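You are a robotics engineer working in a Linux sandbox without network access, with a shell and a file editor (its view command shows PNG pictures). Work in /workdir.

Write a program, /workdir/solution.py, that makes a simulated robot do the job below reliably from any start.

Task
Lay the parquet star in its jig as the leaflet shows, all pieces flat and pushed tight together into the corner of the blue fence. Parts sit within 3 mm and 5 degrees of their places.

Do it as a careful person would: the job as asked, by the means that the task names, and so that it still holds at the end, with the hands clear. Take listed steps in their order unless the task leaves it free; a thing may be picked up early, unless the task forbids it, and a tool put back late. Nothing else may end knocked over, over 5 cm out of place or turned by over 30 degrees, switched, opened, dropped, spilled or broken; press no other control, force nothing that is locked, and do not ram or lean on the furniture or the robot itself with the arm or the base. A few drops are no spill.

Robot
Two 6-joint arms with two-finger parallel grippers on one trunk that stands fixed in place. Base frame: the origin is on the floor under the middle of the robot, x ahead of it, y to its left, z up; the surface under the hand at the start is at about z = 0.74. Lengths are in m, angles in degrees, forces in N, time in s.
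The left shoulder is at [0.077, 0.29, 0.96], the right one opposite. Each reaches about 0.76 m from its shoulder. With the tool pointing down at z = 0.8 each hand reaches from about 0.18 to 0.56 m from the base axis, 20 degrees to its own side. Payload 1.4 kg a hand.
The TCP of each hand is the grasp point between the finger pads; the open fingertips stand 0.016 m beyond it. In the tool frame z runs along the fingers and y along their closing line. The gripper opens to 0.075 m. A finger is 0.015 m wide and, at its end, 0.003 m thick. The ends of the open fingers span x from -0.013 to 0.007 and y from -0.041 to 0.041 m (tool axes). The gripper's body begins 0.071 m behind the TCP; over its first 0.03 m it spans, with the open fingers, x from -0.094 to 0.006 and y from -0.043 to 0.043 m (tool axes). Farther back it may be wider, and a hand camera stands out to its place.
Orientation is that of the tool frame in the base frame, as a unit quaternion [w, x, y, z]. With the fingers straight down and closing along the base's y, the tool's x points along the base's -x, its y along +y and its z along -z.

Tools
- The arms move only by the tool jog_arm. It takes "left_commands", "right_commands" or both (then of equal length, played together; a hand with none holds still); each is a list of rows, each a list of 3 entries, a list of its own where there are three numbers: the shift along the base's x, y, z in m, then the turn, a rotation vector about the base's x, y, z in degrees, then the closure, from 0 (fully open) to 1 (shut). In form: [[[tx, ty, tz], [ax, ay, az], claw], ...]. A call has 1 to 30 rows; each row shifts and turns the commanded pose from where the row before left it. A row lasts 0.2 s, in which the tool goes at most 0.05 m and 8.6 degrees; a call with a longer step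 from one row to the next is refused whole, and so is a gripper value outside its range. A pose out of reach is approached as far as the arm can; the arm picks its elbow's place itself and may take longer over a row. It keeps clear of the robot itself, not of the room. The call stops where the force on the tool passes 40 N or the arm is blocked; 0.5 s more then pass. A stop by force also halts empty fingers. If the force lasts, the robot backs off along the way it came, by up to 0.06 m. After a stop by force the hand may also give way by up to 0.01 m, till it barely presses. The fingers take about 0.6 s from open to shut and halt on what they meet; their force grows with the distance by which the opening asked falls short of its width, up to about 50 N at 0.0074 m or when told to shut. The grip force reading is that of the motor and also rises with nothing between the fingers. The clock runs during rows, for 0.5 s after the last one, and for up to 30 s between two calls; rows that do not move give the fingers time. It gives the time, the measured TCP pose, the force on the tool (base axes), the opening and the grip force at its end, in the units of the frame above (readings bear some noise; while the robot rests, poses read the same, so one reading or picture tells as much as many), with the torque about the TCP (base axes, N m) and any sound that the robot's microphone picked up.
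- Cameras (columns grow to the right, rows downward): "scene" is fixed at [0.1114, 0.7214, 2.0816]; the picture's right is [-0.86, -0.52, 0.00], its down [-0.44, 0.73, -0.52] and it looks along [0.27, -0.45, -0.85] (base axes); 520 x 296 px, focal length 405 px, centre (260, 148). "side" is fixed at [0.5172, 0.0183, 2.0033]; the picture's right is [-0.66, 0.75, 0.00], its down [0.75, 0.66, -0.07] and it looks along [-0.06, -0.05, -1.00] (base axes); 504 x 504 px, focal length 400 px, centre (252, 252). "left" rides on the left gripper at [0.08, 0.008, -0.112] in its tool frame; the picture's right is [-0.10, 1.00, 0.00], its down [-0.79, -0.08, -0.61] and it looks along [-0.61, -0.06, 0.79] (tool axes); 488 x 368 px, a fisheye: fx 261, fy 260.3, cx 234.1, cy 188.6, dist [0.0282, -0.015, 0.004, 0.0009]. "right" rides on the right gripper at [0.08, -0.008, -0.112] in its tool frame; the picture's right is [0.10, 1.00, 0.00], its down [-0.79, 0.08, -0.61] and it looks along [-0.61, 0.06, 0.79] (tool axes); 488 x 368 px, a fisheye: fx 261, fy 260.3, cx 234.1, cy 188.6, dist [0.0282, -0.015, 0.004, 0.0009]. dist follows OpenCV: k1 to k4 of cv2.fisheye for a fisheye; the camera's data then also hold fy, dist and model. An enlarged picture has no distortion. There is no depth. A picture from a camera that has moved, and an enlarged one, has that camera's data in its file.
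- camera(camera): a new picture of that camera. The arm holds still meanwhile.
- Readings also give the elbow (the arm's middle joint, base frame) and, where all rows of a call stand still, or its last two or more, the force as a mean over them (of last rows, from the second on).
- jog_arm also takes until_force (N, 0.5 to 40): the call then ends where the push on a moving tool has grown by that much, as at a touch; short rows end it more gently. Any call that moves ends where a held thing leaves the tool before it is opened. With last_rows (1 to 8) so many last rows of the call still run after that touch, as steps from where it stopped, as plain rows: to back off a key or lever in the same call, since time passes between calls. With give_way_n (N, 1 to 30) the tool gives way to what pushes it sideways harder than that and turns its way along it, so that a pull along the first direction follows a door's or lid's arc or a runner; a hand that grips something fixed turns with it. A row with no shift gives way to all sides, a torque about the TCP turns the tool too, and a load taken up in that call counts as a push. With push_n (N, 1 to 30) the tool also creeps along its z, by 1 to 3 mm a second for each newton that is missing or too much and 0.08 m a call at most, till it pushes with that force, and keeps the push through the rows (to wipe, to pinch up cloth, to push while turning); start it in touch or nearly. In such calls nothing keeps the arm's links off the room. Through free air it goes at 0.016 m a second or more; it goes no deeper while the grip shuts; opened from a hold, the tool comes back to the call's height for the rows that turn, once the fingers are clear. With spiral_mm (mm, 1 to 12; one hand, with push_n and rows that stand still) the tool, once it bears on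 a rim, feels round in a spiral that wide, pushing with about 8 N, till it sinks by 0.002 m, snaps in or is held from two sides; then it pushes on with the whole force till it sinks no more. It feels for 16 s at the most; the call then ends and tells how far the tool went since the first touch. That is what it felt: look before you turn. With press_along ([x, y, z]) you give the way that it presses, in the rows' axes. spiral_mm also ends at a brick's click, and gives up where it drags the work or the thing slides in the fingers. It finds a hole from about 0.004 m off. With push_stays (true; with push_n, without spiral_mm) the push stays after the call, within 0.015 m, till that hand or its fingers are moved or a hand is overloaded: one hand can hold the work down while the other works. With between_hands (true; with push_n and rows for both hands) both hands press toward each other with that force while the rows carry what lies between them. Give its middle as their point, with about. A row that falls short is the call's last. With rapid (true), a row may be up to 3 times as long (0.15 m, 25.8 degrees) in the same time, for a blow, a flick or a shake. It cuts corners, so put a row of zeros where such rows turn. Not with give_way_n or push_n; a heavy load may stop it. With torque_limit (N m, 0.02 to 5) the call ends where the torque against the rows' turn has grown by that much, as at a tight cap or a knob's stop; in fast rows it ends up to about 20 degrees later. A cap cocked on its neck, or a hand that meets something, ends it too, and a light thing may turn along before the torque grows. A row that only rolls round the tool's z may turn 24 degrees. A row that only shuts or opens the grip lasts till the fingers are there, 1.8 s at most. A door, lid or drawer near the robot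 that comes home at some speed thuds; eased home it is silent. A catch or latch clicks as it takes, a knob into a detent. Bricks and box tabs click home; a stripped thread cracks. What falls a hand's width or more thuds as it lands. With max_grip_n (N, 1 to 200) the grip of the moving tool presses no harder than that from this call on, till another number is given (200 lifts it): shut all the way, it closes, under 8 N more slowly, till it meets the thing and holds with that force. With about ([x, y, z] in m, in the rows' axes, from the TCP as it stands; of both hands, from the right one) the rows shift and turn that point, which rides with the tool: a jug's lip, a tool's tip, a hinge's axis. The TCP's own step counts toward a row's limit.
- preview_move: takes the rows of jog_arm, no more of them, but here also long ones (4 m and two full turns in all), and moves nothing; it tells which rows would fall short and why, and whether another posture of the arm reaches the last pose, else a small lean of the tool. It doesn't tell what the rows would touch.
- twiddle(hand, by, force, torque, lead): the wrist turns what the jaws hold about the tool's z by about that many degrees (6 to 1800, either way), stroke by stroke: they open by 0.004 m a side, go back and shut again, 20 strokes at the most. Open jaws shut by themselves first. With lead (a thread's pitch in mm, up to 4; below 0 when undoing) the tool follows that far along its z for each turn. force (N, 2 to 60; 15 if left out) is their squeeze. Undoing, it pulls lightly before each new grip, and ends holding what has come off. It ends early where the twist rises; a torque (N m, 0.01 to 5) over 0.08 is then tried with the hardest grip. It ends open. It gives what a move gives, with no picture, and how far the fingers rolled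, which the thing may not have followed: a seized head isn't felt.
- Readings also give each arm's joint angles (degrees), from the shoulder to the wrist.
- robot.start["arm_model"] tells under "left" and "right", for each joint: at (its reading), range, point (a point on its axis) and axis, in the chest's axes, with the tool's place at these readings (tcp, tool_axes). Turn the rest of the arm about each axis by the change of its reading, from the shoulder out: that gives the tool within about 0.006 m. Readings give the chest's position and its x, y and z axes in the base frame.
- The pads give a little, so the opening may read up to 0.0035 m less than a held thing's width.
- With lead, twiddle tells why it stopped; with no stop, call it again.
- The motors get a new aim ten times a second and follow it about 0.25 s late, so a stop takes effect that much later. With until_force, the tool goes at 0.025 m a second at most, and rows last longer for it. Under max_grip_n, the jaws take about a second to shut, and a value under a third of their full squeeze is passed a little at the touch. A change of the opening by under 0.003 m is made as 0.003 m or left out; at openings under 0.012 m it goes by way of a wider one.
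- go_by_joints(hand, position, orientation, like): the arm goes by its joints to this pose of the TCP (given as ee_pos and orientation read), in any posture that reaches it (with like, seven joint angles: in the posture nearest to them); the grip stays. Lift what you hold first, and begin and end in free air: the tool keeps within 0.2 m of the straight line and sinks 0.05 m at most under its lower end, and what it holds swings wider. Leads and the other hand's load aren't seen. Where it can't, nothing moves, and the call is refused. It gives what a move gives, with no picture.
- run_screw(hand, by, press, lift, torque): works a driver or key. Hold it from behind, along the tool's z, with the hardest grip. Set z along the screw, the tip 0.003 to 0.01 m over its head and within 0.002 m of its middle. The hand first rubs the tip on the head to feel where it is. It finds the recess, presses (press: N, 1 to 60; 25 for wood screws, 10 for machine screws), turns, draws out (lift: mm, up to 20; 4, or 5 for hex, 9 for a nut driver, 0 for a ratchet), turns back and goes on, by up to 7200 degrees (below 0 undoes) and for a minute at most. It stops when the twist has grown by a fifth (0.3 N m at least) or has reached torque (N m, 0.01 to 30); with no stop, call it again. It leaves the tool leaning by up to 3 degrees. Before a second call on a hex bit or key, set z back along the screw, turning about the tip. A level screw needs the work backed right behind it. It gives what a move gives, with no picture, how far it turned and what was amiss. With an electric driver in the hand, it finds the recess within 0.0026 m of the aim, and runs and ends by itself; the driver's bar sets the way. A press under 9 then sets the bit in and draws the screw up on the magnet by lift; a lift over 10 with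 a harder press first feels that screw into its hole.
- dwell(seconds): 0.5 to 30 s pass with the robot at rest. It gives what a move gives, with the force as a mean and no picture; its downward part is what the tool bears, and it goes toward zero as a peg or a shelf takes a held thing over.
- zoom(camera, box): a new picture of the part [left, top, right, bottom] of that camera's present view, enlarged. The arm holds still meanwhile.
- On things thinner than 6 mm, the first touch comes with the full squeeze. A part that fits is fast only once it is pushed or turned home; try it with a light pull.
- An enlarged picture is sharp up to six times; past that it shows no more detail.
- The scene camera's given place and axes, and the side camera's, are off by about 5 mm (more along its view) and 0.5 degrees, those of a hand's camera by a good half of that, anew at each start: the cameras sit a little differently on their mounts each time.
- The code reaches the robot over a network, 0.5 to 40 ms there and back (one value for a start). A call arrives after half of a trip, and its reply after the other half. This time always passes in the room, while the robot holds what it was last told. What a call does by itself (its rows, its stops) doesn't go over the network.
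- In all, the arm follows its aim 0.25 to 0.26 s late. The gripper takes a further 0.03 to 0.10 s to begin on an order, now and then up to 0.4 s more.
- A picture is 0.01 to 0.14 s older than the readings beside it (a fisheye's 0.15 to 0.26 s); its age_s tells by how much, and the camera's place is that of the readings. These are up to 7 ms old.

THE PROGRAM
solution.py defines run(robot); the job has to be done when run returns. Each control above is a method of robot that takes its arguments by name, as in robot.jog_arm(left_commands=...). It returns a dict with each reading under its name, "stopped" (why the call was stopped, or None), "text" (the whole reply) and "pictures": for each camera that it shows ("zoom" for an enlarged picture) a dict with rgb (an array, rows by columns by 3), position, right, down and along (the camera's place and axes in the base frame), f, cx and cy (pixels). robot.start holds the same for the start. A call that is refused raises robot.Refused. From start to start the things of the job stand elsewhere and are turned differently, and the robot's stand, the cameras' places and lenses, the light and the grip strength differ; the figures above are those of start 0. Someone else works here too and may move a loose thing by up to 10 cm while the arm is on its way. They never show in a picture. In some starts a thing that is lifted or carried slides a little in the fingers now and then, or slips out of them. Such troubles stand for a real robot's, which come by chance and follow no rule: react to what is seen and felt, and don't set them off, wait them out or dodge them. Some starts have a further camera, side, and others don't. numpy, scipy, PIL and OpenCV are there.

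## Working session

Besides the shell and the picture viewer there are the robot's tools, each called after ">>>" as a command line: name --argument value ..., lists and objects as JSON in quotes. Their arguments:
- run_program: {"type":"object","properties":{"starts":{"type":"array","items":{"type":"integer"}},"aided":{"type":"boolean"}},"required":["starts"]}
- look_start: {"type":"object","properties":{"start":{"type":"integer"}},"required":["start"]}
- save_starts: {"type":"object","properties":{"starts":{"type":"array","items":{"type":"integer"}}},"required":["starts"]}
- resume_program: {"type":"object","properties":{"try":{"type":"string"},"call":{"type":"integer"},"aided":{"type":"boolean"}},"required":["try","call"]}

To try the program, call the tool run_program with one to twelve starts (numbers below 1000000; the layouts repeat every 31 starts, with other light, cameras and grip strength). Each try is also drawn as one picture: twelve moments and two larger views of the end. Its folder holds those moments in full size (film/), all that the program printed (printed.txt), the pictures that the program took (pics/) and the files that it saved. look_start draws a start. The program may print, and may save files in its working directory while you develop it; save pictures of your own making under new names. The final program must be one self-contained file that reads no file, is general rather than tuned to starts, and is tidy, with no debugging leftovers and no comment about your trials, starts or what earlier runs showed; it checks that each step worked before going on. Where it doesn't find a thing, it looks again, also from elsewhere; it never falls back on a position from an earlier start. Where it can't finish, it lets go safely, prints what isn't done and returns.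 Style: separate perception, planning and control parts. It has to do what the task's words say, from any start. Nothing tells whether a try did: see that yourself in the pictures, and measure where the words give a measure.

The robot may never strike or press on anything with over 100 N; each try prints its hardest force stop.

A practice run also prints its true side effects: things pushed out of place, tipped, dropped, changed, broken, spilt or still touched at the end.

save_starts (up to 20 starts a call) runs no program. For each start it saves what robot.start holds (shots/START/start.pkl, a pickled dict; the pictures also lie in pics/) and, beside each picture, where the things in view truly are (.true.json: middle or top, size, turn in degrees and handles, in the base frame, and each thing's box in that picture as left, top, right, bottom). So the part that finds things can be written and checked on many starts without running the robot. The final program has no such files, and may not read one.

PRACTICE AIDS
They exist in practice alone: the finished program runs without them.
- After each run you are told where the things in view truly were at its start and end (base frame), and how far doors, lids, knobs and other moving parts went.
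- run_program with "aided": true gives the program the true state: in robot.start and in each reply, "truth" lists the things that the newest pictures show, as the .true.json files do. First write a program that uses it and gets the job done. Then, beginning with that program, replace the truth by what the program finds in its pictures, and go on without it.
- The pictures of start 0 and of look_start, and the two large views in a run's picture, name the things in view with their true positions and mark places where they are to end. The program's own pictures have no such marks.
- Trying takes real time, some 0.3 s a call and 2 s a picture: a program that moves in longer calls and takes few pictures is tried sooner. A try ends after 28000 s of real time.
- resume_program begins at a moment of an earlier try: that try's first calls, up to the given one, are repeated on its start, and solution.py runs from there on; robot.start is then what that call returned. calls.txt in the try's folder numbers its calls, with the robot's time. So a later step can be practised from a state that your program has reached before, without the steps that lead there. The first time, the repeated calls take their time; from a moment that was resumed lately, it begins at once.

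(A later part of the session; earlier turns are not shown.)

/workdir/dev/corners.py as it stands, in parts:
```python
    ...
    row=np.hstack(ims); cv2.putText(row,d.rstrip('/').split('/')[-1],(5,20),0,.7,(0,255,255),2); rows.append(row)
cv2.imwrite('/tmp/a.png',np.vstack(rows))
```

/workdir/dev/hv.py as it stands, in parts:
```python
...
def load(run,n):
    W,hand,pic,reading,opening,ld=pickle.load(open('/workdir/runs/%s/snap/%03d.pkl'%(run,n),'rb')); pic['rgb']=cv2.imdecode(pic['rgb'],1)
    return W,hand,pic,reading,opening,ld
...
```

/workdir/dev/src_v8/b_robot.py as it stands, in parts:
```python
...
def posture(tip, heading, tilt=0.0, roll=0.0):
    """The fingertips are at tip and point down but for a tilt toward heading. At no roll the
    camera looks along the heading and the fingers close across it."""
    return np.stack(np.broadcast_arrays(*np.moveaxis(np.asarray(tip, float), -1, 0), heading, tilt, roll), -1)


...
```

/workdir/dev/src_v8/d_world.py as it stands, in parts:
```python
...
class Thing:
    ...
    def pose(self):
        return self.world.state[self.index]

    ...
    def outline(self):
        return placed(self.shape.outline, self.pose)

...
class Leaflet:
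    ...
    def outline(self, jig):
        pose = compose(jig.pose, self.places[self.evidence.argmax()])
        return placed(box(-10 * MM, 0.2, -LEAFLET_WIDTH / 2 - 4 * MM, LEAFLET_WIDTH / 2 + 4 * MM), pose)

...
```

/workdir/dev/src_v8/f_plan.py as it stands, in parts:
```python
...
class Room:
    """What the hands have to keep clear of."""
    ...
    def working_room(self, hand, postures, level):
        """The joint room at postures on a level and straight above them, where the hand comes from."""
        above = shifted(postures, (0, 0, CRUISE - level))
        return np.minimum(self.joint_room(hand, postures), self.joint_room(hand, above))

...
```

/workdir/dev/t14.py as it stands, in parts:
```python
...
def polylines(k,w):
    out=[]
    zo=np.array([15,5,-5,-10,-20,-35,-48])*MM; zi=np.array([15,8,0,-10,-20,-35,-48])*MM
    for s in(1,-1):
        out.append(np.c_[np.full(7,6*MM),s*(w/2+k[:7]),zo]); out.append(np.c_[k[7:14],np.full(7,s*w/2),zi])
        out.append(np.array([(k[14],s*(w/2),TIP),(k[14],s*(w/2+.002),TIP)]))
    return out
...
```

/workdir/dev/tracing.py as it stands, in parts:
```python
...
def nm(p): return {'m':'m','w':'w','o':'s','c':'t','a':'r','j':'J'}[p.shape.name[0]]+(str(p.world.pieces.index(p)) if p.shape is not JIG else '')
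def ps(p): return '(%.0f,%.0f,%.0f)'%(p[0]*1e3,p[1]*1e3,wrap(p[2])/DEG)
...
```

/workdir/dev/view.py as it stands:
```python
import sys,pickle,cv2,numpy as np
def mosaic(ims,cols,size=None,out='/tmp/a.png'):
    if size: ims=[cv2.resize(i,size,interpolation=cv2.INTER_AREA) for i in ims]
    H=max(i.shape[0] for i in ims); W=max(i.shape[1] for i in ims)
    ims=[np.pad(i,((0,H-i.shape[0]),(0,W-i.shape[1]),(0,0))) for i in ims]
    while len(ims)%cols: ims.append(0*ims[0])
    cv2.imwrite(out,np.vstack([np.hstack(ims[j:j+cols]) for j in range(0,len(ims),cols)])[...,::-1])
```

```bash
cd /workdir; sed -n 288,470p src/f_plan.py
```

```text
DRAG_TILTS = np.array([48, 56, 62]) * DEG
PUSH_JIGGLE = np.array([0, 0, 7 * DEG, 3 * MM, 4 * DEG, 2 * DEG, 0, 0, 0.5 * MM])


@dataclass
class Push:
    """Lower the fingertips at a posture and move them level; `outcome` holds the poses expected.

    In a drag they press on the piece's top."""
    hand: str
    piece: Thing
    posture: np.ndarray
    opening: float
    stroke: np.ndarray
    outcome: dict
    gain: float
    drag: bool = False


class PushSearch:
    """Looks for the push after which cost(poses of the pieces) is least."""

    def __init__(self, world, pieces, cost, longest, rng):
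        self.room, self.pieces, self.cost, self.rng = Room(world), pieces, cost, rng
        self.level, self.steps = pieces[0].level, int(longest / SLIDE_STEP)
        self.poses = np.array([piece.pose for piece in pieces])
        self.outlines = np.array([piece.outline for piece in pieces])

    def draw(self, shares, ways, scatter, hands, count=3000):
        """Random pushes on the pieces, each about along its way."""
        rng, rows = self.rng, np.arange(count)
        pushes = np.zeros((count, 9))
        pushes[:, PIECE] = piece = rng.choice(len(shares), count, p=shares / shares.sum())
        pushes[:, HAND] = hand = rng.choice([list(HANDS).index(name) for name in hands], count)
        pushes[:, WAY] = way = ways[piece] + rng.normal(0, scatter, count)
        outlines = self.outlines[piece] - self.poses[piece, None, :2]
        sideways = cross(direction(way)[:, None], outlines)
        share = np.where(rng.random(count) < 0.5, rng.normal(0, 0.2, count), rng.uniform(-1, 1, count))
        pushes[:, SIDEWAYS] = abs(share) * np.where(share > 0, sideways.max(1), sideways.min(1))
        faces, sides = -normals(outlines), length(np.roll(outlines, -1, 1) - outlines)
        face = ((faces * direction(way)[:, None]).sum(-1) * (sides > MM) + rng.uniform(0, 0.4, (count, 4))).argmax(1)
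        offset = self.poses[piece, :2] - np.array([shoulder(name)[:2] for name in HANDS])[hand]
        style = rng.choice(4, count, p=(0.4, 0.15, 0.3, 0.15))
        square_on = bearing(faces[rows, face]) + np.pi * rng.integers(0, 2, count) + np.pi / 2 * (style == 1)
        pushes[:, HEADING] = np.where(style < 2, square_on, bearing(offset) + rng.normal(0, 20 * DEG, count))
        pushes[:, TILT] = np.clip((length(offset) - 0.45) * 3.6 + rng.normal(0.1, 0.22, count), -10 * DEG, 50 * DEG)
        widest = np.clip(sides[rows, face] - 18 * MM, 14 * MM, MAX_OPENING)
        pushes[:, OPENING] = (style == 0) * (rng.random(count) < 0.8) * widest * rng.choice((0.75, 1), count)
        stretched = (length(offset) > 0.63) & (style != 0) & (rng.random(count) < (length(offset) - 0.6) / 0.1)
        pushes[stretched, HEADING] = (bearing(offset) + rng.normal(0, 6 * DEG, count))[stretched]
        pushes[stretched, TILT] = rng.uniform(45, 66, stretched.sum()) * DEG
        pushes[stretched, ROLL] = rng.uniform(-90, 90, stretched.sum()) * DEG
        pushes[:, RUN_UP] = rng.uniform(3 * MM, 7 * MM, count)
        return pushes

    def prepare(self, pushes, most):
        """The pushes that a hand can make, with their first postures, longest strokes and effort."""
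        ways, piece = direction(pushes[:, WAY]), pushes[:, PIECE].astype(int)
        starts = posture(np.zeros(3), *pushes[:, [HEADING, TILT, ROLL]].T)
        tips = apply(tool_frame(starts)[:, None], finger_corners(pushes[:, OPENING])[:, :, 0])
        starts[:, 2] = self.level + FINGER_HEIGHT + MM - tips[..., 2].min((1, 2))
        prints, _ = finger_prints(starts, pushes[:, OPENING], self.level + THICKNESS)
        starts[:, :2] = self.poses[piece, :2] + pushes[:, [SIDEWAYS]] * ways[:, ::-1] * (-1, 1) - 0.17 * ways
        for _ in range(7):
            apart = gap(prints + starts[:, None, None, :2], self.outlines[piece, None]).min(1)
            starts[:, :2] += (apart - pushes[:, RUN_UP])[:, None] * ways
        keep = np.flatnonzero(apart < pushes[:, RUN_UP] + MM)
        keep = keep[self.spare(pushes[keep], starts[keep]) > 0]
        gaps = self.room.finger_gap(starts[keep], pushes[keep, OPENING])
        keep, gaps = keep[gaps > MM][:most], gaps[gaps > MM][:most]
        pushes, starts = pushes[keep], starts[keep]
        marks = np.linspace(0, self.steps, 8)
        path = shifted(starts[:, None], SLIDE_STEP * marks[:, None] * ways[keep, None])
        clear = (self.spare(pushes, path) > 0) & (self.room.body_gap(path, pushes[:, [OPENING]]) > 3 * MM)
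        free = np.cumprod(clear, 1).sum(1)
        effort = np.exp(-gaps / (1.5 * MM)) + 0.1 * abs(pushes[:, ROLL]) + 0.1 * np.maximum(pushes[:, TILT] - 0.6, 0)
        effort += self.room.misgiving(starts) + 0.3 * np.exp(-self.spare(pushes, starts) / (4 * DEG))
        return pushes[free > 1], starts[free > 1], marks[free - 1][free > 1], effort[free > 1]

    def spare(self, pushes, postures):
        """The joint room that each push's hand has at its postures."""
        spare = np.zeros(postures.shape[:-1])
        for index, hand in enumerate(HANDS):
            own = pushes[:, HAND] == index
            spare[own] = self.room.working_room(hand, postures[own], self.level)
        return spare

    def rate(self, pushes, starts, longest, effort, repeats=1):
        """The cost after each push and each step of it, over repeats with errors, and the poses."""
        errors = self.rng.normal(0, 1, (repeats, 3)) * (np.arange(repeats) > 0)[:, None]
        prints, _ = finger_prints(starts, pushes[:, OPENING], self.level + THICKNESS)
        erring = prints + 1.3 * MM * errors[:, None, None, None, :2]
        poses = slide([piece.shape for piece in self.pieces], self.poses, self.room.walls(self.level),
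                      erring.reshape(-1, 2, 4, 2), np.tile(direction(pushes[:, WAY]), (repeats, 1)), self.steps + 1,
                      np.repeat(np.exp(0.35 * errors[:, 2]), len(pushes)))
        costs = self.cost(poses).reshape(repeats, len(pushes), -1).mean(0)
        steps = np.arange(self.steps + 1)
        costs = sum(odds * costs[:, np.maximum(steps + lag, 0)] for lag, odds in STROKE_ERRORS.items())
        costs += effort[:, None] + 0.025 * steps + self.tipping(pushes, prints, poses)
        return np.where(steps <= longest[:, None], costs, np.inf), poses

    def tipping(self, pushes, prints, poses):
        """A cost for the steps in which an overhanging finger bears near a sharp corner, which may tip the piece."""
        piece = pushes[:, PIECE].astype(int)
        stout = np.array([np.inf if piece.shape is SQUARE else piece.shape.radius - 17 * MM for piece in self.pieces])
        middles = poses[np.arange(len(pushes)), :, piece, :2]
        moving = length(np.diff(middles, axis=1)) > 0.1 * MM
        middles = middles - SLIDE_STEP * np.arange(middles.shape[1])[:, None] * direction(pushes[:, [WAY]])
        levers = ((middles[:, 1:, None, None] - prints[:, None]) * normals(prints)[:, None]).sum(-1).max(-1).min(-1)
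        overhang = pushes[:, [TILT]] * (np.cos(pushes[:, [WAY]] - pushes[:, [HEADING]]) < 0.2)
        risky = moving & (levers > stout[piece, None])
        return np.interp(overhang, (28 * DEG, 42 * DEG), (0, 1.5)) * np.cumsum(risky, 1)

    def best(self, pushes):
        """The best of these pushes and of their neighbours, or None if none is worth making."""
        for most, kept in ((200, 10), (110, 8)):
            batch = self.prepare(pushes, most)
            if not len(batch[0]):
                return None
            leaders = np.argsort(self.rate(*batch)[0].min(1))[:kept]
            batch = [part[leaders] for part in batch]
            jiggled = np.tile(batch[0], (30, 1))
            pushes = np.vstack([batch[0], jiggled + self.rng.normal(0, 1, jiggled.shape) * PUSH_JIGGLE])
        costs, poses = self.rate(*batch, repeats=9)
        index, step = np.unravel_index(costs.argmin(), costs.shape)
        push, start = batch[0][index], batch[1][index]
        gain = float(self.cost(self.poses[None, None])[0, 0] - costs.min())
        if gain < LEAST_GAIN:
            return None
        outcome = dict(zip(self.pieces, poses[index, max(step - 1, 0)]))
        return Push(list(HANDS)[int(push[HAND])], self.pieces[int(push[PIECE])], start, push[OPENING],
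                    step * SLIDE_STEP * direction(push[WAY]), outcome, gain)

    def best_drag(self, hands):
        """The best way to draw the first piece along a free path with a finger laid on its top."""
        piece, steps, ways = self.pieces[0], np.arange(self.steps + 1), direction(np.arange(0, 360, 10) * DEG)
        poses = np.tile(self.poses, (len(ways), len(steps), 1, 1))
        poses[:, :, 0, :2] += SLIDE_STEP * steps[:, None] * ways[:, None]
        gaps = Room(self.room.world, but=piece).piece_gap(piece.shape, poses[:, :, 0], self.level)
        free = np.cumprod(gaps > min(gaps[0, 0], 3 * MM) - 0.3 * MM, 1)
        costs = np.where(free, self.cost(poses) + 0.025 * steps, np.inf)
        gains = costs[0, 0] - costs
        hand = min(hands, key=lambda hand: length(piece.pose[:2] - shoulder(hand)[:2]))
        plans = []
        for side, tilt, opening in itertools.product((1, -1), DRAG_TILTS, (0, 35 * MM)):
            heading = bearing(piece.pose[:2] - shoulder(hand)[:2]) - side * 16 * DEG
            postures, touches, wedges = finger_on_top(piece, heading, tilt, side * np.pi / 2, opening)
            usable = (self.room.joint_room(hand, postures) > 0) & (self.room.body_gap(postures, opening) > 6 * MM)
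            if not usable.any():
                continue
            postures, touches, wedges = postures[usable], touches[usable], wedges[usable]
            steady = np.tanh(-outside(touches + TIPPING_LEAD * ways[:, None, None], piece.outline) / (5 * MM))
            holds = np.clip(0.3 + np.moveaxis(wedges @ ways.T, -1, 0), 0, 1)
            off_middle = length(touches[:, 0] - piece.pose[:2])
            odds = (steady * holds).mean(-1) - 0.07 * self.room.misgiving(postures) - 2 * off_middle
            for way, touch in enumerate(odds.argmax(1)):
                track = touches[touch, 0] + (SLIDE_STEP * steps[:, None] + TIPPING_LEAD / 2) * ways[way]
                step = gains[way, :max((outside(track, piece.outline) < 0).sum(), 7)].argmax()
                gain = gains[way, step] * odds[way, touch] * (1 - tilt / 4)
                plans.append(Push(hand, piece, postures[touch], opening, (step * SLIDE_STEP + DRAG_SLACK) * ways[way],
                                  {piece: poses[way, step, 0]}, gain, drag=True))
        for plan in sorted(plans, key=lambda plan: -plan.gain):
            end = shifted(plan.posture, plan.stroke)[None]
            if plan.gain <= LEAST_GAIN:
                break
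            if self.room.body_gap(end, plan.opening) > 6 * MM and self.room.joint_room(hand, end) > 0:
                return plan
        return None


def finger_on_top(piece, heading, tilt, roll, opening):
    """Postures that lay a slanting finger on a piece; for each, and for some errors of it, where the
    finger touches and which way it wedges the piece. It wedges where its tip reaches over an edge."""
    bare = posture(np.zeros(3), heading, tilt, roll)
    edges = min(apply(tool_frame(bare), finger_corners(opening)[:, :2, 2:]), key=lambda finger: finger[..., 2].min())
    tip = edges[0].mean(0)
    underside = np.linspace(edges[0], edges[1], 14)[:9]
    underside = np.concatenate([underside.mean(1, keepdims=True), underside], 1).reshape(-1, 3) - tip
    errors = np.vstack([(0, 0), 3 * MM * direction(np.arange(6) * np.pi / 3)])
    tips = piece.pose[:2] + np.array(list(itertools.product(np.arange(-36, 37, 2) * MM, repeat=2)))
    points = tips[:, None, None] + errors[:, None] + underside[:, :2]
    over = outside(points, piece.outline) < 0
    usable, first = over.any(-1).all(-1), over.argmax(-1)
```

```bash
cd /workdir; cat src/b_robot.py; cat src/g_control.py
```

```text
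from a_geometry import *

# ======================================================================================
# The robot's shape: arm kinematics and the gripper
# ======================================================================================

HANDS = {"left": 1, "right": -1}
SHOULDER_OFFSET, UPPER_ARM, FOREARM, WRIST = 0.02, 0.264, 0.2523, 0.0739
ELBOW_STRAIGHT = 13.76 * DEG
WRIST_TO_TCP = np.array([0.044, 0, 0.1663])
JOINT_LOW = np.array([-120, -80, 30, -83, 8, -112]) * DEG
JOINT_HIGH = np.array([120, 110, 168, 83, 172, 112]) * DEG

# The robot keeps two balls (x, y, z, radius) that ride on each hand off its trunk, a box.
HAND_BALLS = np.array([(-41, 0, -72, 151), (125, 0, -118, 67)]) * MM
TRUNK_CORNER = np.array([0.1, 0.387, 0.81])
TIGHTEST_FOLD = 152 * DEG

MAX_OPENING = 75 * MM
TIP = 16 * MM
# A finger's sections from the tip back: z, x of its back, x of its camera side, thickness.
FINGER = np.array([(16, -6.5, 6, 2.3), (-11, -27, 6, 7.1), (-50, -58, 6, 24), (-70, -94, 6, 28)]) * MM
# The lines (x, y beyond the pad, z) along which the hand's camera sees a finger's outline.
FINGER_OUTLINE = [np.array(line) * MM for line in ([(5.5, 2.5, 14), (5.5, 7.1, -11), (5.5, 16, -32)],
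                                                   [(-7.2, 0, 14), (-19.9, 0, -1), (-42.4, 0, -36)],
                                                   [(5.6, 0, 15), (5.6, 2, 15)])]
# Boxes (x0, x1, y0, y1, z0, z1) round the finger rail, the motor and the camera.
GRIPPER_BOXES = np.array([(-94, 8, -52, 52, -88, -53), (-76, -12, -32, 32, -170, -88),
                          (74, 102, -22, 22, -136, -108)]) * MM


def shoulder(hand):
    return np.array([0.06, 0.3 * HANDS[hand], 0.96])


def forward(hand, joints):
    """The tool frames for these joint angles."""
    side = HANDS[hand]
    swing, lift, elbow, bend, sway, roll = np.moveaxis(joints, -1, 0)
    forearm, pitch = lift + elbow - ELBOW_STRAIGHT, lift + elbow + bend
    out = SHOULDER_OFFSET + UPPER_ARM * np.sin(lift) + FOREARM * np.sin(forearm) + WRIST * np.sin(pitch)
    up = UPPER_ARM * np.cos(lift) + FOREARM * np.cos(forearm) + WRIST * np.cos(pitch)
    wrist = shoulder(hand) + np.stack([out * np.cos(swing), -side * out * np.sin(swing), up], -1)
    rotation = turn(2, -side * swing) @ turn(1, pitch) @ turn(0, side * (np.pi / 2 - sway)) @ turn(2, -side * roll)
    return frame(wrist + rotation @ WRIST_TO_TCP, rotation)


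def backward(hand, tools):
    """The joint angles for these tool frames, elbow up. Out of reach, the elbow is straight."""
    side = HANDS[hand]
    wrist = tools[..., :3, 3] - tools[..., :3, :3] @ WRIST_TO_TCP - shoulder(hand)
    azimuth = bearing(wrist)
    local = turn(2, -azimuth) @ tools[..., :3, :3]
    pitch = np.arctan2(local[..., 0, 2], local[..., 2, 2]) % (2 * np.pi)
    local = turn(1, -pitch) @ local
    sway = np.arctan2(-local[..., 1, 2], local[..., 2, 2])
    roll = np.arctan2(-local[..., 0, 1], local[..., 0, 0])
    out = length(wrist[..., :2]) - SHOULDER_OFFSET - WRIST * np.sin(pitch)
    up = wrist[..., 2] - WRIST * np.cos(pitch)
    fold = np.arccos(np.clip((out**2 + up**2 - UPPER_ARM**2 - FOREARM**2) / (2 * UPPER_ARM * FOREARM), -1, 1))
    lift = np.arctan2(out, up) - np.arctan2(FOREARM * np.sin(fold), UPPER_ARM + FOREARM * np.cos(fold))
    elbow = fold + ELBOW_STRAIGHT
    return np.stack([-side * azimuth, lift, elbow, pitch - lift - elbow, np.pi / 2 - side * sway, -side * roll], -1)


def joint_room(joints):
    """The angle left to the nearest joint limit; negative if out of reach."""
    return np.minimum(joints - JOINT_LOW, JOINT_HIGH - joints).min(-1)


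def arm_room(hand, joints):
    """Like joint_room, but the hand also has to stay off the trunk and its own shoulder."""
    balls = abs(apply(forward(hand, joints), HAND_BALLS[:, :3]))
    off_trunk = (length(np.maximum(balls - TRUNK_CORNER, 0)) - HAND_BALLS[:, 3]).min(-1)
    return np.min([joint_room(joints), off_trunk / FOREARM, TIGHTEST_FOLD + joints[..., 1] - joints[..., 2]], 0)


def straightness(hand, tool):
    """A measure that grows ever faster as the arm comes straight."""
    return -np.log(max(backward(hand, tool)[2], JOINT_LOW[2]) - ELBOW_STRAIGHT)


def within_limits(joints):
    """The nearest joint angles in range; an arm that is too straight is drawn in along itself."""
    fold = np.maximum(JOINT_LOW[2] - joints[..., 2:3], 0)
    return np.clip(joints + fold * (0, -0.5, 1, -0.5, 0, 0), JOINT_LOW, JOINT_HIGH)


def posture(tip, heading, tilt=0.0, roll=0.0):
    """The fingertips are at tip and point down but for a tilt toward heading. At no roll the
    camera looks along the heading and the fingers close across it."""
    return np.stack(np.broadcast_arrays(*np.moveaxis(np.asarray(tip, float), -1, 0), heading, tilt, roll), -1)


def tool_frame(postures):
    rotation = turn(2, postures[..., 3]) @ turn(1, np.pi - postures[..., 4]) @ turn(2, postures[..., 5])
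    return frame(postures[..., :3] - TIP * rotation[..., 2], rotation)


def upright_posture(tool):
    """A tool frame's posture, with no roll wherever the fingers close nearly level."""
    pointing = tool[:3, 2]
    heading = bearing(tool[:3, 1]) - np.pi / 2 if abs(tool[2, 1]) < 0.15 else bearing(pointing)
    tilt = np.arctan2(pointing[:2] @ direction(heading), -pointing[2])
    rest = (turn(2, heading) @ turn(1, np.pi - tilt)).T @ tool[:3, :3]
    return posture(fingertips(tool), heading, tilt, bearing(rest[:, 0]))


def fingertips(tools):
    return tools[..., :3, 3] + TIP * tools[..., :3, 2]


def read_tool(reading, hand):
    w, *axis = reading[hand + "_orientation"]
    size = max(np.linalg.norm(axis), 1e-12)
    return frame(reading[hand + "_ee_pos"], cv2.Rodrigues(np.array(axis) / size * 2 * np.arctan2(size, w))[0])


def finger_corners(opening):
    """The corners of the fingers' sections in the tool frame, as (finger, section, corner, xyz)."""
    corners = np.array([[(back, 0, z), (front, 0, z), (front, thick, z), (back, FINGER[0, 3], z)]
                        for z, back, front, thick in FINGER])
    corners = corners + np.multiply.outer(opening, (0, 0.5, 0))[..., None, None, :]
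    return np.stack([corners, corners * (1, -1, 1)], -4)


def finger_prints(postures, openings, level):
    """Quadrilaterals round what the fingers have below a level, and whether they have any."""
    tools = tool_frame(postures)[..., None, None, :, :]
    tips, roots = np.moveaxis(apply(tools, finger_corners(openings)[..., :2, :, :]), -3, 0)
    share = np.clip((level - tips[..., 2:]) / np.maximum(roots[..., 2:] - tips[..., 2:], MM), 0, 1.6)
    points = np.concatenate([tips, tips + share * (roots - tips)], -2)
    ways = direction(postures[..., 3, None, None] + np.array([45, 135, 225, 315]) * DEG)
    extent = ways @ points[..., :2].swapaxes(-1, -2) - (points[..., None, :, 2] > level + 1e-6)
    corners = np.take_along_axis(points[..., :2], extent.argmax(-1)[..., None], -2)
    return corners + 0.1 * MM * ways, tips[..., 2].min(-1) < level


def box_points(x0, x1, y0, y1, z0, z1):
    sides = [np.linspace(a, b, 2 + int((b - a) / 0.025)) for a, b in ((x0, x1), (y0, y1), (z0, z1))]
    return np.array([p for p in itertools.product(*sides) if p[0] == x1 or p[1] in (y0, y1) or p[2] == z1])


BODY_POINTS = np.vstack([box_points(*part) for part in GRIPPER_BOXES])
HULL_POINTS = np.vstack([list(itertools.product(*part.reshape(3, 2))) for part in GRIPPER_BOXES]
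                        + [finger_corners(MAX_OPENING)[:, 0].reshape(-1, 3)])


def gripper_planes(opening, margin=2 * MM):
    """Six planes round each part of the gripper that hides things from its camera."""
    parts = [prism_planes(box(-0.1, 0.012, -0.075, 0.075), -0.2, -0.062)]
    for side, (near, far) in itertools.product((1, -1), zip(FINGER[:2], FINGER[[1, 3]])):
        slope = (far - near) / (far[0] - near[0])
        back, outer = near[1] - slope[1] * near[0], near[3] - slope[3] * near[0]
        parts.append([(0, 0, 1, -near[0]), (0, 0, -1, far[0]), (1, 0, 0, -near[2]), (0, -side, 0, opening / 2),
                      (-1, 0, slope[1], back), (0, side, -slope[3], -outer - opening / 2)])
    return np.array(parts, float) - (0, 0, 0, margin)
from f_plan import *

# ======================================================================================
# Control: moving an arm, gripping, putting down and pushing
# ======================================================================================

ROWS_PER_CALL = 30
# The most that a row may shift, turn and straighten the arm. If a nearly straight arm bends fast,
# its fingertips stray far from their readings.
ROW_LIMITS = np.array([49 * MM, 8.5, 0.05])
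BLOCKED = 6 * MM
SMALLEST_ZOOM = 100


class Arm:
    """Moves one arm so that its tool truly follows postures, as far as the world knows its errors."""

    def __init__(self, robot, world, hand):
        self.robot, self.world, self.hand = robot, world, hand
        self.take(robot.start)
        self.aim, self.asked, self.load = self.reading, self.opening, None
        self.posture, self.aim_known = self.present_posture(), True

    def take(self, reply):
        self.reading, self.opening = read_tool(reply, self.hand), reply[self.hand + "_gripper_width"]

    @property
    def tool(self):
        return self.world.tool(self.hand, self.reading)

    @property
    def lag(self):
        """How far the fingertips are from where they were sent."""
        return fingertips(self.tool) - self.posture[:3]

    def present_posture(self):
        return upright_posture(self.tool)

    def play(self, postures, rest=1):
        """Sends the tool through postures, a row each, and tells whether it got to the end."""
        closure, rows = float(np.clip(1 - self.asked / MAX_OPENING, 0, 1)), []
        if len(postures):
            self.posture = postures[-1]
            for aim in forward(self.hand, within_limits(self.world.joints_for(self.hand, tool_frame(postures)))):
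                shift, spin = aim[:3, 3] - self.aim[:3, 3], rotation_vector(aim[:3, :3] @ self.aim[:3, :3].T) / DEG
                bending = abs(straightness(self.hand, aim) - straightness(self.hand, self.aim))
                parts = 1 + int(max((length(shift), length(spin), bending) / ROW_LIMITS))
                rows += [[(shift / parts).tolist(), (spin / parts).tolist(), closure]] * parts
                self.aim = aim
        rows += [[[0, 0, 0], [0, 0, 0], closure]] * rest
        for first in range(0, len(rows), ROWS_PER_CALL):
            reply = self.robot.jog_arm(**{self.hand + "_commands": rows[first:first + ROWS_PER_CALL]})
            self.take(reply)
            if reply["stopped"]:
                self.recover()
                return False
        return True

    def recover(self):
        """After a stop the robot aims at where the tool has come to rest."""
        self.take(self.robot.dwell(seconds=1))
        self.aim, self.posture, self.aim_known = self.reading, self.present_posture(), False

    def straight(self, goal, stride=9 * MM, rest=1):
        return self.play(line(self.posture, goal, stride), rest)

    def travel(self, goal, opening=None):
        """Rises clear of the pieces and goes to a posture in free air."""
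        top = cruising(self.posture, self.load)
        rise = line(self.posture, top, 12 * MM) if top[2] > self.posture[2] + MM else np.zeros((0, 6))
        if opening is not None and abs(opening - self.asked) > MM:
            if len(rise) and not self.play(rise, 0):
                return False
            rise, self.asked = rise[:0], opening
        if not self.play(np.vstack([rise, route(self.world, self.hand, top, goal, self.load)]), 2):
            return False
        astray = length(self.reading[:3, 3] - self.aim[:3, 3])
        if astray > (9 * MM if self.aim_known else 3 * MM):
            self.aim = self.reading
            self.straight(self.posture, rest=2)
        self.aim_known = True
        return True

    def lower(self, goal):
        """Comes down to a posture and tells whether nothing was in the way."""
        free = self.straight(goal) and self.lag[2] < BLOCKED
        if not free:
            self.world.mishaps.append(goal)
        return free

    def set_opening(self, opening):
        self.asked = opening
        self.play([])

    def look(self, calibrate=False):
        view = View(self.robot.camera(camera=self.hand)["pictures"][self.hand])
        if calibrate:
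            self.world.calibrate_mount(self.hand, view, self.opening)
        self.world.observe(self.hand, view, self.reading, self.opening, self.load)
        return view

    def enlarge(self, view, points):
        """Looks again at the part of the present view that holds these points."""
        pixels = view.pixels(view.local(points))
        low = np.clip(pixels.min(0) - 10, 0, view.size - SMALLEST_ZOOM)
        high = np.clip(pixels.max(0) + 10, low + SMALLEST_ZOOM, view.size)
        reply = self.robot.zoom(camera=self.hand, box=np.r_[low, high].astype(int).tolist())
        enlarged = View(reply["pictures"]["zoom"])
        self.world.observe(self.hand, enlarged, self.reading, self.opening)
        return enlarged

    def grip(self, piece):
        """Shuts the fingers and tells whether they met anything; their opening shows which way up a strip is."""
        self.set_opening(0)
        met = self.opening > THICKNESS / 2
        if met and piece.shape is STRIP:
            piece.on_edge = bool(self.opening < (THICKNESS + BORDER) / 2 - MM)
        return met

    def holds(self, shape):
        return -5 * MM < self.opening - GRIP_WIDTH[shape] < 2.5 * MM

    def pick(self, plan):
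        """Grips a piece; if that fails, the fingers are open again."""
        if not (self.travel(cruising(plan.posture), plan.opening) and self.lower(plan.posture)):
            return False
        planned = tool_frame(plan.posture)
        slip = (inverse(self.tool) @ planned)[:3, 3] * (1, 0, 1)
        if not (self.grip(plan.piece) and self.holds(plan.piece.shape)):
            self.world.mishaps.append(plan.posture)
            self.set_opening(plan.opening)
            return False
        self.load = Load(plan.piece, frame(slip) @ inverse(planned) @ plan.piece.frame, plan.posture)
        plan.piece.present, plan.piece.in_hand = False, True
        return True

    def put_down(self, goal):
        """Lowers the load to a pose in the jig's frame, and tells whether it got there."""
        def there():
            pose = compose(self.world.jig.pose, goal)
            return holding(self.load, pose, self.world.level_at(pose[:2]))

        for _ in range(2):
            if not (self.travel(cruising(there(), self.load)) and self.holds(self.load.piece.shape)):
                return False
            self.look()
            if length(there()[:2] - self.posture[:2]) > 1.5 * MM:
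                self.straight(cruising(there(), self.load))
            if self.lower(shifted(there(), (0, 0, -MM))):
                return True
        return False

    def put_back(self):
        """Returns the load, if it is still there, to where it was taken."""
        if self.holds(self.load.piece.shape):
            self.travel(cruising(self.load.origin, self.load))
            self.lower(self.load.origin)
        if not self.holds(self.load.piece.shape):
            self.load.piece.on_edge = None
        self.let_go(2 * UNSURE)

    def let_go(self, spread):
        """Opens the fingers a little and notes that the load lies under them."""
        load, self.load = self.load, None
        self.world.put_by(self.hand, load.piece, flat_pose(self.tool @ load.grasp), spread)
        load.piece.sightings, load.piece.seen_to = 2, []
        self.set_opening(GRIP_WIDTH[load.piece.shape] + 2 * RELEASE)

    def push(self, plan):
        """Makes a push and draws back from the piece; tells whether the fingers got down to it."""
        if not (self.travel(cruising(plan.posture), plan.opening) and self.lower(plan.posture)):
            return False
        way = plan.stroke / max(length(plan.stroke), MM)
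        if self.straight(shifted(plan.posture, plan.stroke), 6 * MM):
            back = min(4 * MM - min(self.lag[:2] @ way, 0), length(plan.stroke))
            self.straight(shifted(self.posture, -back * way), rest=0)
        return True

    def drag(self, plan):
        """Draws a piece along by its top; the arm's give sets the force."""
        planned_at = plan.piece.pose
        if not self.travel(cruising(plan.posture), plan.opening):
            return False
        self.look()
        touch = shifted(plan.posture, (plan.piece.pose - planned_at)[:2])
        self.world.mishaps.append(plan.posture)
        depth = np.interp(length(touch[:2] - shoulder(self.hand)[:2]), (0.4, 0.7), (5 * MM, 15 * MM))
        if not (self.straight(cruising(touch)) and self.straight(shifted(touch, (0, 0, -depth)))):
            return False
        return self.straight(shifted(self.posture, plan.stroke), 6 * MM)

    def rake(self, plan):
        """Like a push, but the fingers come from higher up and go back there."""
        if self.travel(shifted(plan.posture, RISE), 0) and self.lower(plan.posture):
            self.straight(shifted(plan.posture, plan.stroke), 6 * MM)
            self.world.mishaps.append(plan.posture)
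        self.straight(shifted(self.posture, RISE))

    def rescue(self, plan, piece, stray):
        """Lifts a stray piece and lets it down elsewhere; gives the frame at which it was left."""
        at = stray.frame
        if self.travel(shifted(plan.posture, RISE), plan.opening) and self.lower(plan.posture):
            self.world.mishaps.append(plan.posture)
            if self.grip(piece) and bool(piece.on_edge) == plan.rolls:
                self.load = Load(piece, inverse(self.tool) @ at, plan.posture)
                at = self.set_down(plan)
            else:
                self.set_opening(plan.opening)
        self.straight(shifted(self.posture, RISE))
        return at

    def set_down(self, plan):
        """Takes a rescued piece to its place and lets it go; gives its frame at that moment."""
        if self.straight(shifted(plan.posture, RISE / 2)) and self.travel(cruising(plan.goal, self.load)):
            self.lower(plan.goal)
        at, self.load.piece.on_edge, self.load = self.tool @ self.load.grasp, None, None
        self.set_opening(BORDER if plan.rolls else plan.opening)
        if plan.rolls:
            self.straight(retreated(self.posture), 6 * MM)
        return at
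```

```bash
cd /workdir; cat dev/rp.py; cat dev/real.py; ls runs/063_start190 | head -30; ls runs/063_start190/snap | tail -5; tail -30 runs/063_start190/log.txt
```

```text
# replay helpers for snapshots
import sys; sys.path[:0]=['/workdir/src','/workdir/dev']
from tracing import *
from t12 import draw
from view import mosaic
def snap(run,n):
    W,hand,pic,reading,opening,load=pickle.load(open('/workdir/runs/%s/snap/%03d.pkl'%(run,n),'rb')); pic['rgb']=cv2.imdecode(pic['rgb'],1)
    v=View(pic); v.rgb=pic['rgb']; return W,hand,v,reading,opening,load
def annotate(W,v,k=1):
    im=cv2.resize(v.rgb,None,fx=k,fy=k,interpolation=cv2.INTER_CUBIC)
    for p in W.things: draw(v,im,p.shape,p.pose,p.level,(0,255,0) if p.seen_at==W.pictures else (255,0,255),k)
    return im
# tracing for runs on the simulated robot
from tracing import *
from t12 import draw
import copy
N=[0]; SNAP=True
def before_obs(W,hand,view,reading,opening,load=None):
    N[0]+=1
    if SNAP:
        pic=dict(PIC[0]); pic['rgb']=cv2.imencode('.png',pic['rgb'])[1]
        pickle.dump((W,hand,pic,reading,opening,load),open('snap/%03d.pkl'%N[0],'wb'))
    return fingertips(W.tool(hand,reading)),{p:(p.pose,p.present) for p in W.pieces},load and load.grasp
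def after_obs(W,r,c,hand,view,reading,opening,load=None):
    d=(fingertips(view.camera@inverse(view.mount))-c[0])*1e3; ev=[]
    for p in W.pieces:
        if p not in c[1]: ev.append('+'+nm(p)+ps(p.pose))
        elif c[1][p][1] and not p.present: ev.append('LOST %s %.2f'%(nm(p),p.score))
        elif p.present and not c[1][p][1]: ev.append('FOUND '+nm(p)+ps(p.pose))
        elif p.present and misfit(p.shape,p.pose,c[1][p][0])>4*MM: ev.append('%s moved %.0f'%(nm(p),misfit(p.shape,p.pose,c[1][p][0])*1e3))
    if load: ev.append('held %.2f %s %.1f'%(load.score,((load.grasp-c[2])[:3,3]*1e3),rotation_vector(load.grasp[:3,:3]@c[2][:3,:3].T)[1]/DEG))
    seen=[p for p in W.things if p.seen_at==W.pictures]
    log('      pic',N[0],hand[0],'tip',d,'seen',len(seen),'%.2f'%np.mean([p.score for p in seen] or [0]),'J%.2f'%W.jig.score if W.jig in seen else '',' '.join(ev))
    im=PIC[0]['rgb'].copy()
    for p in W.things: draw(view,im,p.shape,p.pose,p.level,(0,255,0) if p.seen_at==W.pictures else (255,0,255))
    if load:
        P=view.pixels(apply(inverse(view.mount)@load.grasp,raised(along(closed(load.piece.shape.outline),.004)[0],THICKNESS))); cv2.polylines(im,[np.int32(P*16)],True,(0,255,255),1,cv2.LINE_AA,4)
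    cv2.imwrite('%d.jpg'%N[0],im[...,::-1],[cv2.IMWRITE_JPEG_QUALITY,92])
PIC=[None]
wrapm(View,'__init__',lambda v,pic:PIC.__setitem__(0,pic))
wrapm(World,'observe',before_obs,after_obs)
wrapm(Arm,'take',None,lambda a,r,c,reply:(setattr(a,'reply',reply),reply.get('stopped') and log('   STOPPED',reply['stopped'])))
wrapm(Arm,'lower',None,lambda a,r,c,g:log('    lower',r,a.lag*1e3,'F',np.array(a.reply[a.hand+'_contact_force'])))
wrapm(Arm,'straight',None,lambda a,r,c,g,stride=0,rest=1:stride==6*MM and log('    stroke lag',a.lag*1e3,'F',np.array(a.reply[a.hand+'_contact_force'])))
wrapm(Arm,'pick',None,lambda a,r,c,p:log('    picked',r,'%.1f'%(a.opening*1e3)))
def go(robot,upto=None,Job_=Job):
    os.makedirs('snap',exist_ok=True); job,res=main(robot,Job_,upto=upto); print(res); pickle.dump(job.world,open('world.pkl','wb'))
    for cam in ('side','scene'):
        try:
            v=View(robot.start['pictures'][cam]); c=v.pixels(v.local(raised(placed(np.array([[-.122,-.122]]),job.world.jig.pose),BOARD)))[0]
            r=robot.zoom(camera=cam,box=[int(x) for x in np.r_[c-60,c+60]]); cv2.imwrite('end.png',r['pictures']['zoom']['rgb'][...,::-1]); break
        except Exception: pass
def resumed(robot,run,n):
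    """job continuing from the moment of picture n of an earlier run"""
    W=pickle.load(open('/workdir/runs/%s/snap/%03d.pkl'%(run,n),'rb')); hand=W[1]; W=W[0]
    class R(Job):
        def __init__(s,robot):
            s.world=W; s.arms={h:Arm(robot,W,h) for h in HANDS}; s.arm=s.arms[hand]; s.rng=np.random.default_rng(0); s.setbacks=Counter(); s.handled=None; s.laid={}
            for a in s.arms.values(): a.aim_known=False
            for sl in SLOTS:
                for p in W.pieces:
                    if p.present and p.shape is sl.shape and misfit(p.shape,relative(W.jig.pose,p.pose),sl.pose)<.013: s.laid[sl]=p
        def survey(s): pass
    return R
1.jpg
10.jpg
11.jpg
12.jpg
13.jpg
14.jpg
15.jpg
16.jpg
17.jpg
18.jpg
19.jpg
2.jpg
20.jpg
21.jpg
22.jpg
23.jpg
24.jpg
25.jpg
26.jpg
27.jpg
28.jpg
29.jpg
3.jpg
30.jpg
31.jpg
32.jpg
33.jpg
34.jpg
35.jpg
36.jpg
095.pkl
096.pkl
097.pkl
098.pkl
099.pkl
 873       pic 99 l tip [ 1.    0.8  -0.92] seen 8 0.85 J0.59 
 873    pushed (212,79,75) miss [-16.2  44.3] 16.4 | 
 873 fetch ['m7']
 876 fetch ['m7']
 879 fetch ['m7']
 885 fetch ['m7']
 889 fetch ['m7']
 892 fetch ['m7']
 896 fetch ['m7']
 901 fetch ['m7']
 905 fetch ['m7']
 908 fetch ['m7']
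 909 fetch ['m7']
 912 fetch ['m7']
 916 fetch ['m7']
 920 fetch ['m7']
 924 fetch ['m7']
 926 fetch ['m7']
 927 fetch ['m7']
 929 fetch ['m7']
 930 fetch ['m7']
 933 fetch ['m7']
 938 fetch ['m7']
 942 fetch ['m7']
 945 fetch ['m7']
 949 fetch ['m7']
 951 fetch ['m7']
 952 fetch ['m7']
 954 UNFINISHED piece 14 of 20 (maple diamond) could not be laid {'search': 1, 'carry': 13, 'push': 20, 'fetch': 90} cpu 195
 954 A(0.1,-0.2,0.0) B(-0.9,0.1,-0.0) S1(0.1,0.2,-0.0) T1(0.2,0.4,-0.0) T2(0.1,0.3,-0.0) D1(0.2,0.3,-0.0) D2(-0.1,0.2,-0.4) D4(-0.2,0.3,-0.3) D3(0.3,0.4,-0.0) S2(0.1,0.4,-0.0) S3(-0.3,0.2,0.1) D6(-0.3,0.1,0.1) D5(-0.1,0.9,-0.0)
```

```bash
cd /workdir; grep -n "m7" runs/063_start190/log.txt | head -20; sed -n 1,5p runs/063_start190/log.txt; cat > /tmp/t1.py <<'E'
import sys; sys.path[:0]=['/workdir/dev']
from rp import *
W=pickle.load(open('/workdir/runs/063_start190/world.pkl','rb'))
for p in W.pieces: print(nm(p),ps(p.pose),p.level,p.present,p.sightings)
print(W.jig.pose, W.work_area)
im=np.full((900,900,3),255,np.uint8)
def P(a): return np.int32(np.c_[450-a[:,1]*1000, 850-a[:,0]*1000])
R=Room(W)
cv2.polylines(im,[P(R.board)],True,(0,0,0))
for f in R.fences: cv2.polylines(im,[P(f)],True,(255,0,0))
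for p in W.pieces: cv2.polylines(im,[P(p.outline)],True,(0,0,255)); cv2.putText(im,nm(p),tuple(P(p.pose[None,:2])[0].tolist()),0,.4,(0,0,0))
cv2.polylines(im,[P(W.leaflet.outline(W.jig))],True,(0,128,0))
cv2.polylines(im,[P(W.work_area)],True,(128,128,128))
cv2.polylines(im,[P(box(-.1,.1,-.387,.387))],True,(0,0,0))
cv2.imwrite('/tmp/a.png',im)
E
python /tmp/t1.py
```

```text
7:  34       pic 7 l tip [2.53 0.96 0.8 ] seen 8 0.73 J0.72 s2 moved 4 +m7(211,86,78) +w8(250,361,72)
10:  47       pic 10 r tip [-5.44 -0.48  2.41] seen 2 0.74  s2 moved 4 s3 moved 4 m5 moved 4 t6 moved 4 m7 moved 4 w8 moved 4 w9 moved 4 s10 moved 5 t11 moved 4 r12 moved 4 r13 moved 5
277: 691 fetch ['m7']
278: 694 fetch ['m7']
279: 697 fetch ['m7']
280: 699 fetch ['m7']
281: 700 fetch ['m7']
282: 702 fetch ['m7']
283: 705 fetch ['m7']
284: 706 fetch ['m7']
285: 708 fetch ['m7']
286: 709 fetch ['m7']
287: 710 fetch ['m7']
288: 712 fetch ['m7']
289: 714 fetch ['m7']
290: 716 fetch ['m7']
291: 717 fetch ['m7']
292: 719 fetch ['m7']
293: 720 fetch ['m7']
294: 722 fetch ['m7']
  11       pic 1 l tip [ 6.09 -3.77 -3.41] seen 2 0.76 J0.70 +s0(600,122,74)
  16       pic 2 l tip [ 0.42  0.23 -0.24] seen 2 0.70 J0.65 s0 moved 4
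  21       pic 3 l tip [-4.05 -2.16 -1.85] seen 1 0.77  
  24       pic 4 l tip [-0.23  0.43  1.98] seen 3 0.69 J0.64 +r1(565,295,91)
  28       pic 5 l tip [ 3.12  2.49 -0.1 ] seen 6 0.72 J0.79 r1 moved 4 +s2(427,373,59) +s3(454,245,72) +r4(517,339,-89)
s0 (361,102,-3) 0.752 True 12
r1 (428,140,177) 0.752 True 50
s2 (494,96,-3) 0.752 True 42
s3 (487,-35,-3) 0.752 True 14
r4 (532,28,87) 0.752 True 57
m5 (407,81,-70) 0.752 True 21
t6 (320,250,160) 0.74 True 23
m7 (212,79,75) 0.74 True 29
w8 (266,354,70) 0.74 True 6
w9 (471,12,-25) 0.752 True 18
s10 (680,-303,5) 0.74 True 15
t11 (505,30,87) 0.752 True 42
r12 (513,-264,-95) 0.74 True 35
r13 (569,-287,-91) 0.74 True 35
m14 (472,51,20) 0.752 True 36
t15 (428,114,177) 0.752 True 35
w16 (379,55,155) 0.752 True 9
m17 (442,-13,-70) 0.752 True 5
w18 (446,79,-116) 0.752 True 27
t19 (671,280,-34) 0.74 True 24
[ 0.55  0.15 -0.05] [[ 0.72 -0.3 ]
 [ 0.68  0.28]
 [ 0.66  0.34]
 [ 0.56  0.54]
 [ 0.51  0.55]
 [ 0.29  0.58]
 [ 0.24  0.55]
 [ 0.19  0.09]
 [ 0.2   0.03]
 [ 0.27 -0.37]
 [ 0.39 -0.53]]
```

View /tmp/a.png

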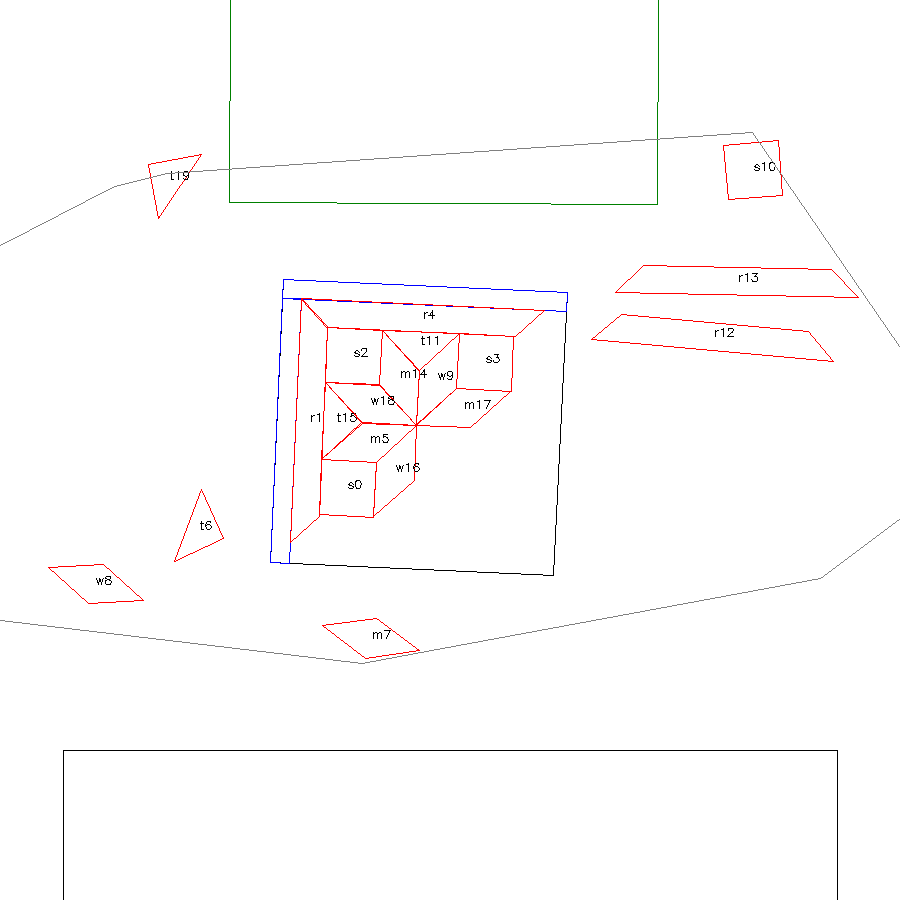

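```bash
cd /workdir; cat > /tmp/t1.py <<'E'
import sys; sys.path[:0]=['/workdir/dev']
from rp import *
W=pickle.load(open('/workdir/runs/063_start190/world.pkl','rb'))
R=Room(W)
H=np.arange(-180,180,15); T=np.arange(-50,51,10)
for tip in [(0.212,0.079),(0.19,0.079),(0.17,0.079),(0.2,0.25)]:
  for hand in HANDS:
    print(tip,hand); print('    ',' '.join('%4d'%h for h in H))
    for t in T:
        P=posture(np.array([*tip,TABLE+0.006]),H*DEG,t*DEG)
        r=R.working_room(hand,P,TABLE)/DEG
        if (r>-3).any(): print('%4d'%t,' '.join('%4d'%x if x>-3 else '   .' for x in r))
E
python /tmp/t1.py; grep -n "m7" runs/063_start190/log.txt | grep -v fetch | tail; grep -n "trunk\|TRUNK" -r dev/*.py | head
```

```text
(0.212, 0.079) left
     -180 -165 -150 -135 -120 -105  -90  -75  -60  -45  -30  -15    0   15   30   45   60   75   90  105  120  135  150  165
 -50    .    .    .    .    .    .    .    .    .    .    .    .    2    9    6    3   -1    .    .    .    .    .    .    .
 -40    .    .    .    .    .    .    .    .    .   -2    0    5    8    7    5    2   -2    .    .    .    .    .    .    .
 -30    .    .    .    .    .    .    .    .   -1    2    4    6    6    5    3    0    .    .    .    .    .    .    .    .
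 -20    .    .    .    .    .    .    .    .   -2    0    2    4    4    3    1    0    .    .    .    .    .    .    .    .
 -10    .    .    .    .    .    .    .    .    .   -1    0    1    1    1    0   -2    .    .    .    .    .    .    .    .
   0    .    .    .    .    .    .    .    .    .    .   -2   -1   -1   -1   -2    .    .    .    .    .    .    .    .    .
(0.212, 0.079) right
     -180 -165 -150 -135 -120 -105  -90  -75  -60  -45  -30  -15    0   15   30   45   60   75   90  105  120  135  150  165
 -50    .    .    .    .    .    .    .    .   -2    3    6    0    .    .    .    .    .    .    .    .    .    .    .    .
 -40    .    .    .    .    .    .    .    .   -2    2    5    7    .    .    .    .    .    .    .    .    .    .    .    .
 -30    .    .    .    .    .    .    .    .    .    1    3    5    3    .    .    .    .    .    .    .    .    .    .    .
 -20    .    .    .    .    .    .    .    .    .    0    1    3    3    2    .    .    .    .    .    .    .    .    .    .
 -10    .    .    .    .    .    .    .    .    .   -2    0    0    0    0   -1    .    .    .    .    .    .    .    .    .
   0    .    .    .    .    .    .    .    .    .    .    .   -2   -2   -2    .    .    .    .    .    .    .    .    .    .
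(0.19, 0.079) left
     -180 -165 -150 -135 -120 -105  -90  -75  -60  -45  -30  -15    0   15   30   45   60   75   90  105  120  135  150  165
 -50    .    .    .    .    .    .    .    .    .    .    .   -1    5    4    1   -1    .    .    .    .    .    .    .    .
 -40    .    .    .    .    .    .    .    .    .   -1    1    3    3    2    0   -2    .    .    .    .    .    .    .    .
 -30    .    .    .    .    .    .    .    .    .   -2    0    1    1    0   -1    .    .    .    .    .    .    .    .    .
 -20    .    .    .    .    .    .    .    .    .    .   -2    0    0   -1    .    .    .    .    .    .    .    .    .    .
(0.19, 0.079) right
     -180 -165 -150 -135 -120 -105  -90  -75  -60  -45  -30  -15    0   15   30   45   60   75   90  105  120  135  150  165
 -50    .    .    .    .    .    .    .    .    .   -1    1    3    .    .    .    .    .    .    .    .    .    .    .    .
 -40    .    .    .    .    .    .    .    .    .   -2    0    2    .    .    .    .    .    .    .    .    .    .    .    .
 -30    .    .    .    .    .    .    .    .    .    .   -1    0    0    .    .    .    .    .    .    .    .    .    .    .
 -20    .    .    .    .    .    .    .    .    .    .    .   -1   -1   -2    .    .    .    .    .    .    .    .    .    .
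(0.17, 0.079) left
     -180 -165 -150 -135 -120 -105  -90  -75  -60  -45  -30  -15    0   15   30   45   60   75   90  105  120  135  150  165
 -50    .    .    .    .    .    .    .    .    .    .    .    0    0    0   -2    .    .    .    .    .    .    .    .    .
 -40    .    .    .    .    .    .    .    .    .    .    .   -1    0   -1    .    .    .    .    .    .    .    .    .    .
 -30    .    .    .    .    .    .    .    .    .    .    .    .   -2    .    .    .    .    .    .    .    .    .    .    .
(0.17, 0.079) right
     -180 -165 -150 -135 -120 -105  -90  -75  -60  -45  -30  -15    0   15   30   45   60   75   90  105  120  135  150  165
 -50    .    .    .    .    .    .    .    .    .    .   -2   -1    .    .    .    .    .    .    .    .    .    .    .    .
 -40    .    .    .    .    .    .    .    .    .    .    .   -2   -2    .    .    .    .    .    .    .    .    .    .    .
(0.2, 0.25) left
     -180 -165 -150 -135 -120 -105  -90  -75  -60  -45  -30  -15    0   15   30   45   60   75   90  105  120  135  150  165
 -50    .    .    .    .    .    .    .    .    .    0    3    4    5    4    2   -1    .    .    .    .    .    .    .    .
 -40    .    .    .    .    .    .    .    .    .   -1    1    3    4    3    1   -2    .    .    .    .    .    .    .    .
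 -30    .    .    .    .    .    .    .    .    .   -2    0    1    2    1    0    .    .    .    .    .    .    .    .    .
 -20    .    .    .    .    .    .    .    .    .    .   -2    0    0   -1   -2    .    .    .    .    .    .    .    .    .
(0.2, 0.25) right
     -180 -165 -150 -135 -120 -105  -90  -75  -60  -45  -30  -15    0   15   30   45   60   75   90  105  120  135  150  165
 -50    .    .    .    .    .    .    .    .    .   -1    .    .    .    .    .    .    .    .    .    .    .    .    .    .
 -40    .    .    .    .    .    .    .    .    .   -2    .    .    .    .    .    .    .    .    .    .    .    .    .    .
7:  34       pic 7 l tip [2.53 0.96 0.8 ] seen 8 0.73 J0.72 s2 moved 4 +m7(211,86,78) +w8(250,361,72)
10:  47       pic 10 r tip [-5.44 -0.48  2.41] seen 2 0.74  s2 moved 4 s3 moved 4 m5 moved 4 t6 moved 4 m7 moved 4 w8 moved 4 w9 moved 4 s10 moved 5 t11 moved 4 r12 moved 4 r13 moved 5
342: 862 PUSH left m7 (212,78,75) (220,162,747 h-37 t-10 r0) open 36 by [ -6. -84.] gain 4.2 expect (228,35,59)
dev/good_v1.py:295:# The robot keeps two balls (x, y, z, radius) that ride on each hand off its trunk, a box.
dev/good_v1.py:297:TRUNK_CORNER = np.array([0.1, 0.387, 0.81])
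dev/good_v1.py:353:    """Like joint_room, but the hand also has to stay off the trunk and its own shoulder."""
dev/good_v1.py:355:    off_trunk = (length(np.maximum(balls - TRUNK_CORNER, 0)) - HAND_BALLS[:, 3]).min(-1)
dev/good_v1.py:356:    return np.min([joint_room(joints), off_trunk / FOREARM, TIGHTEST_FOLD + joints[..., 1] - joints[..., 2]], 0)
```

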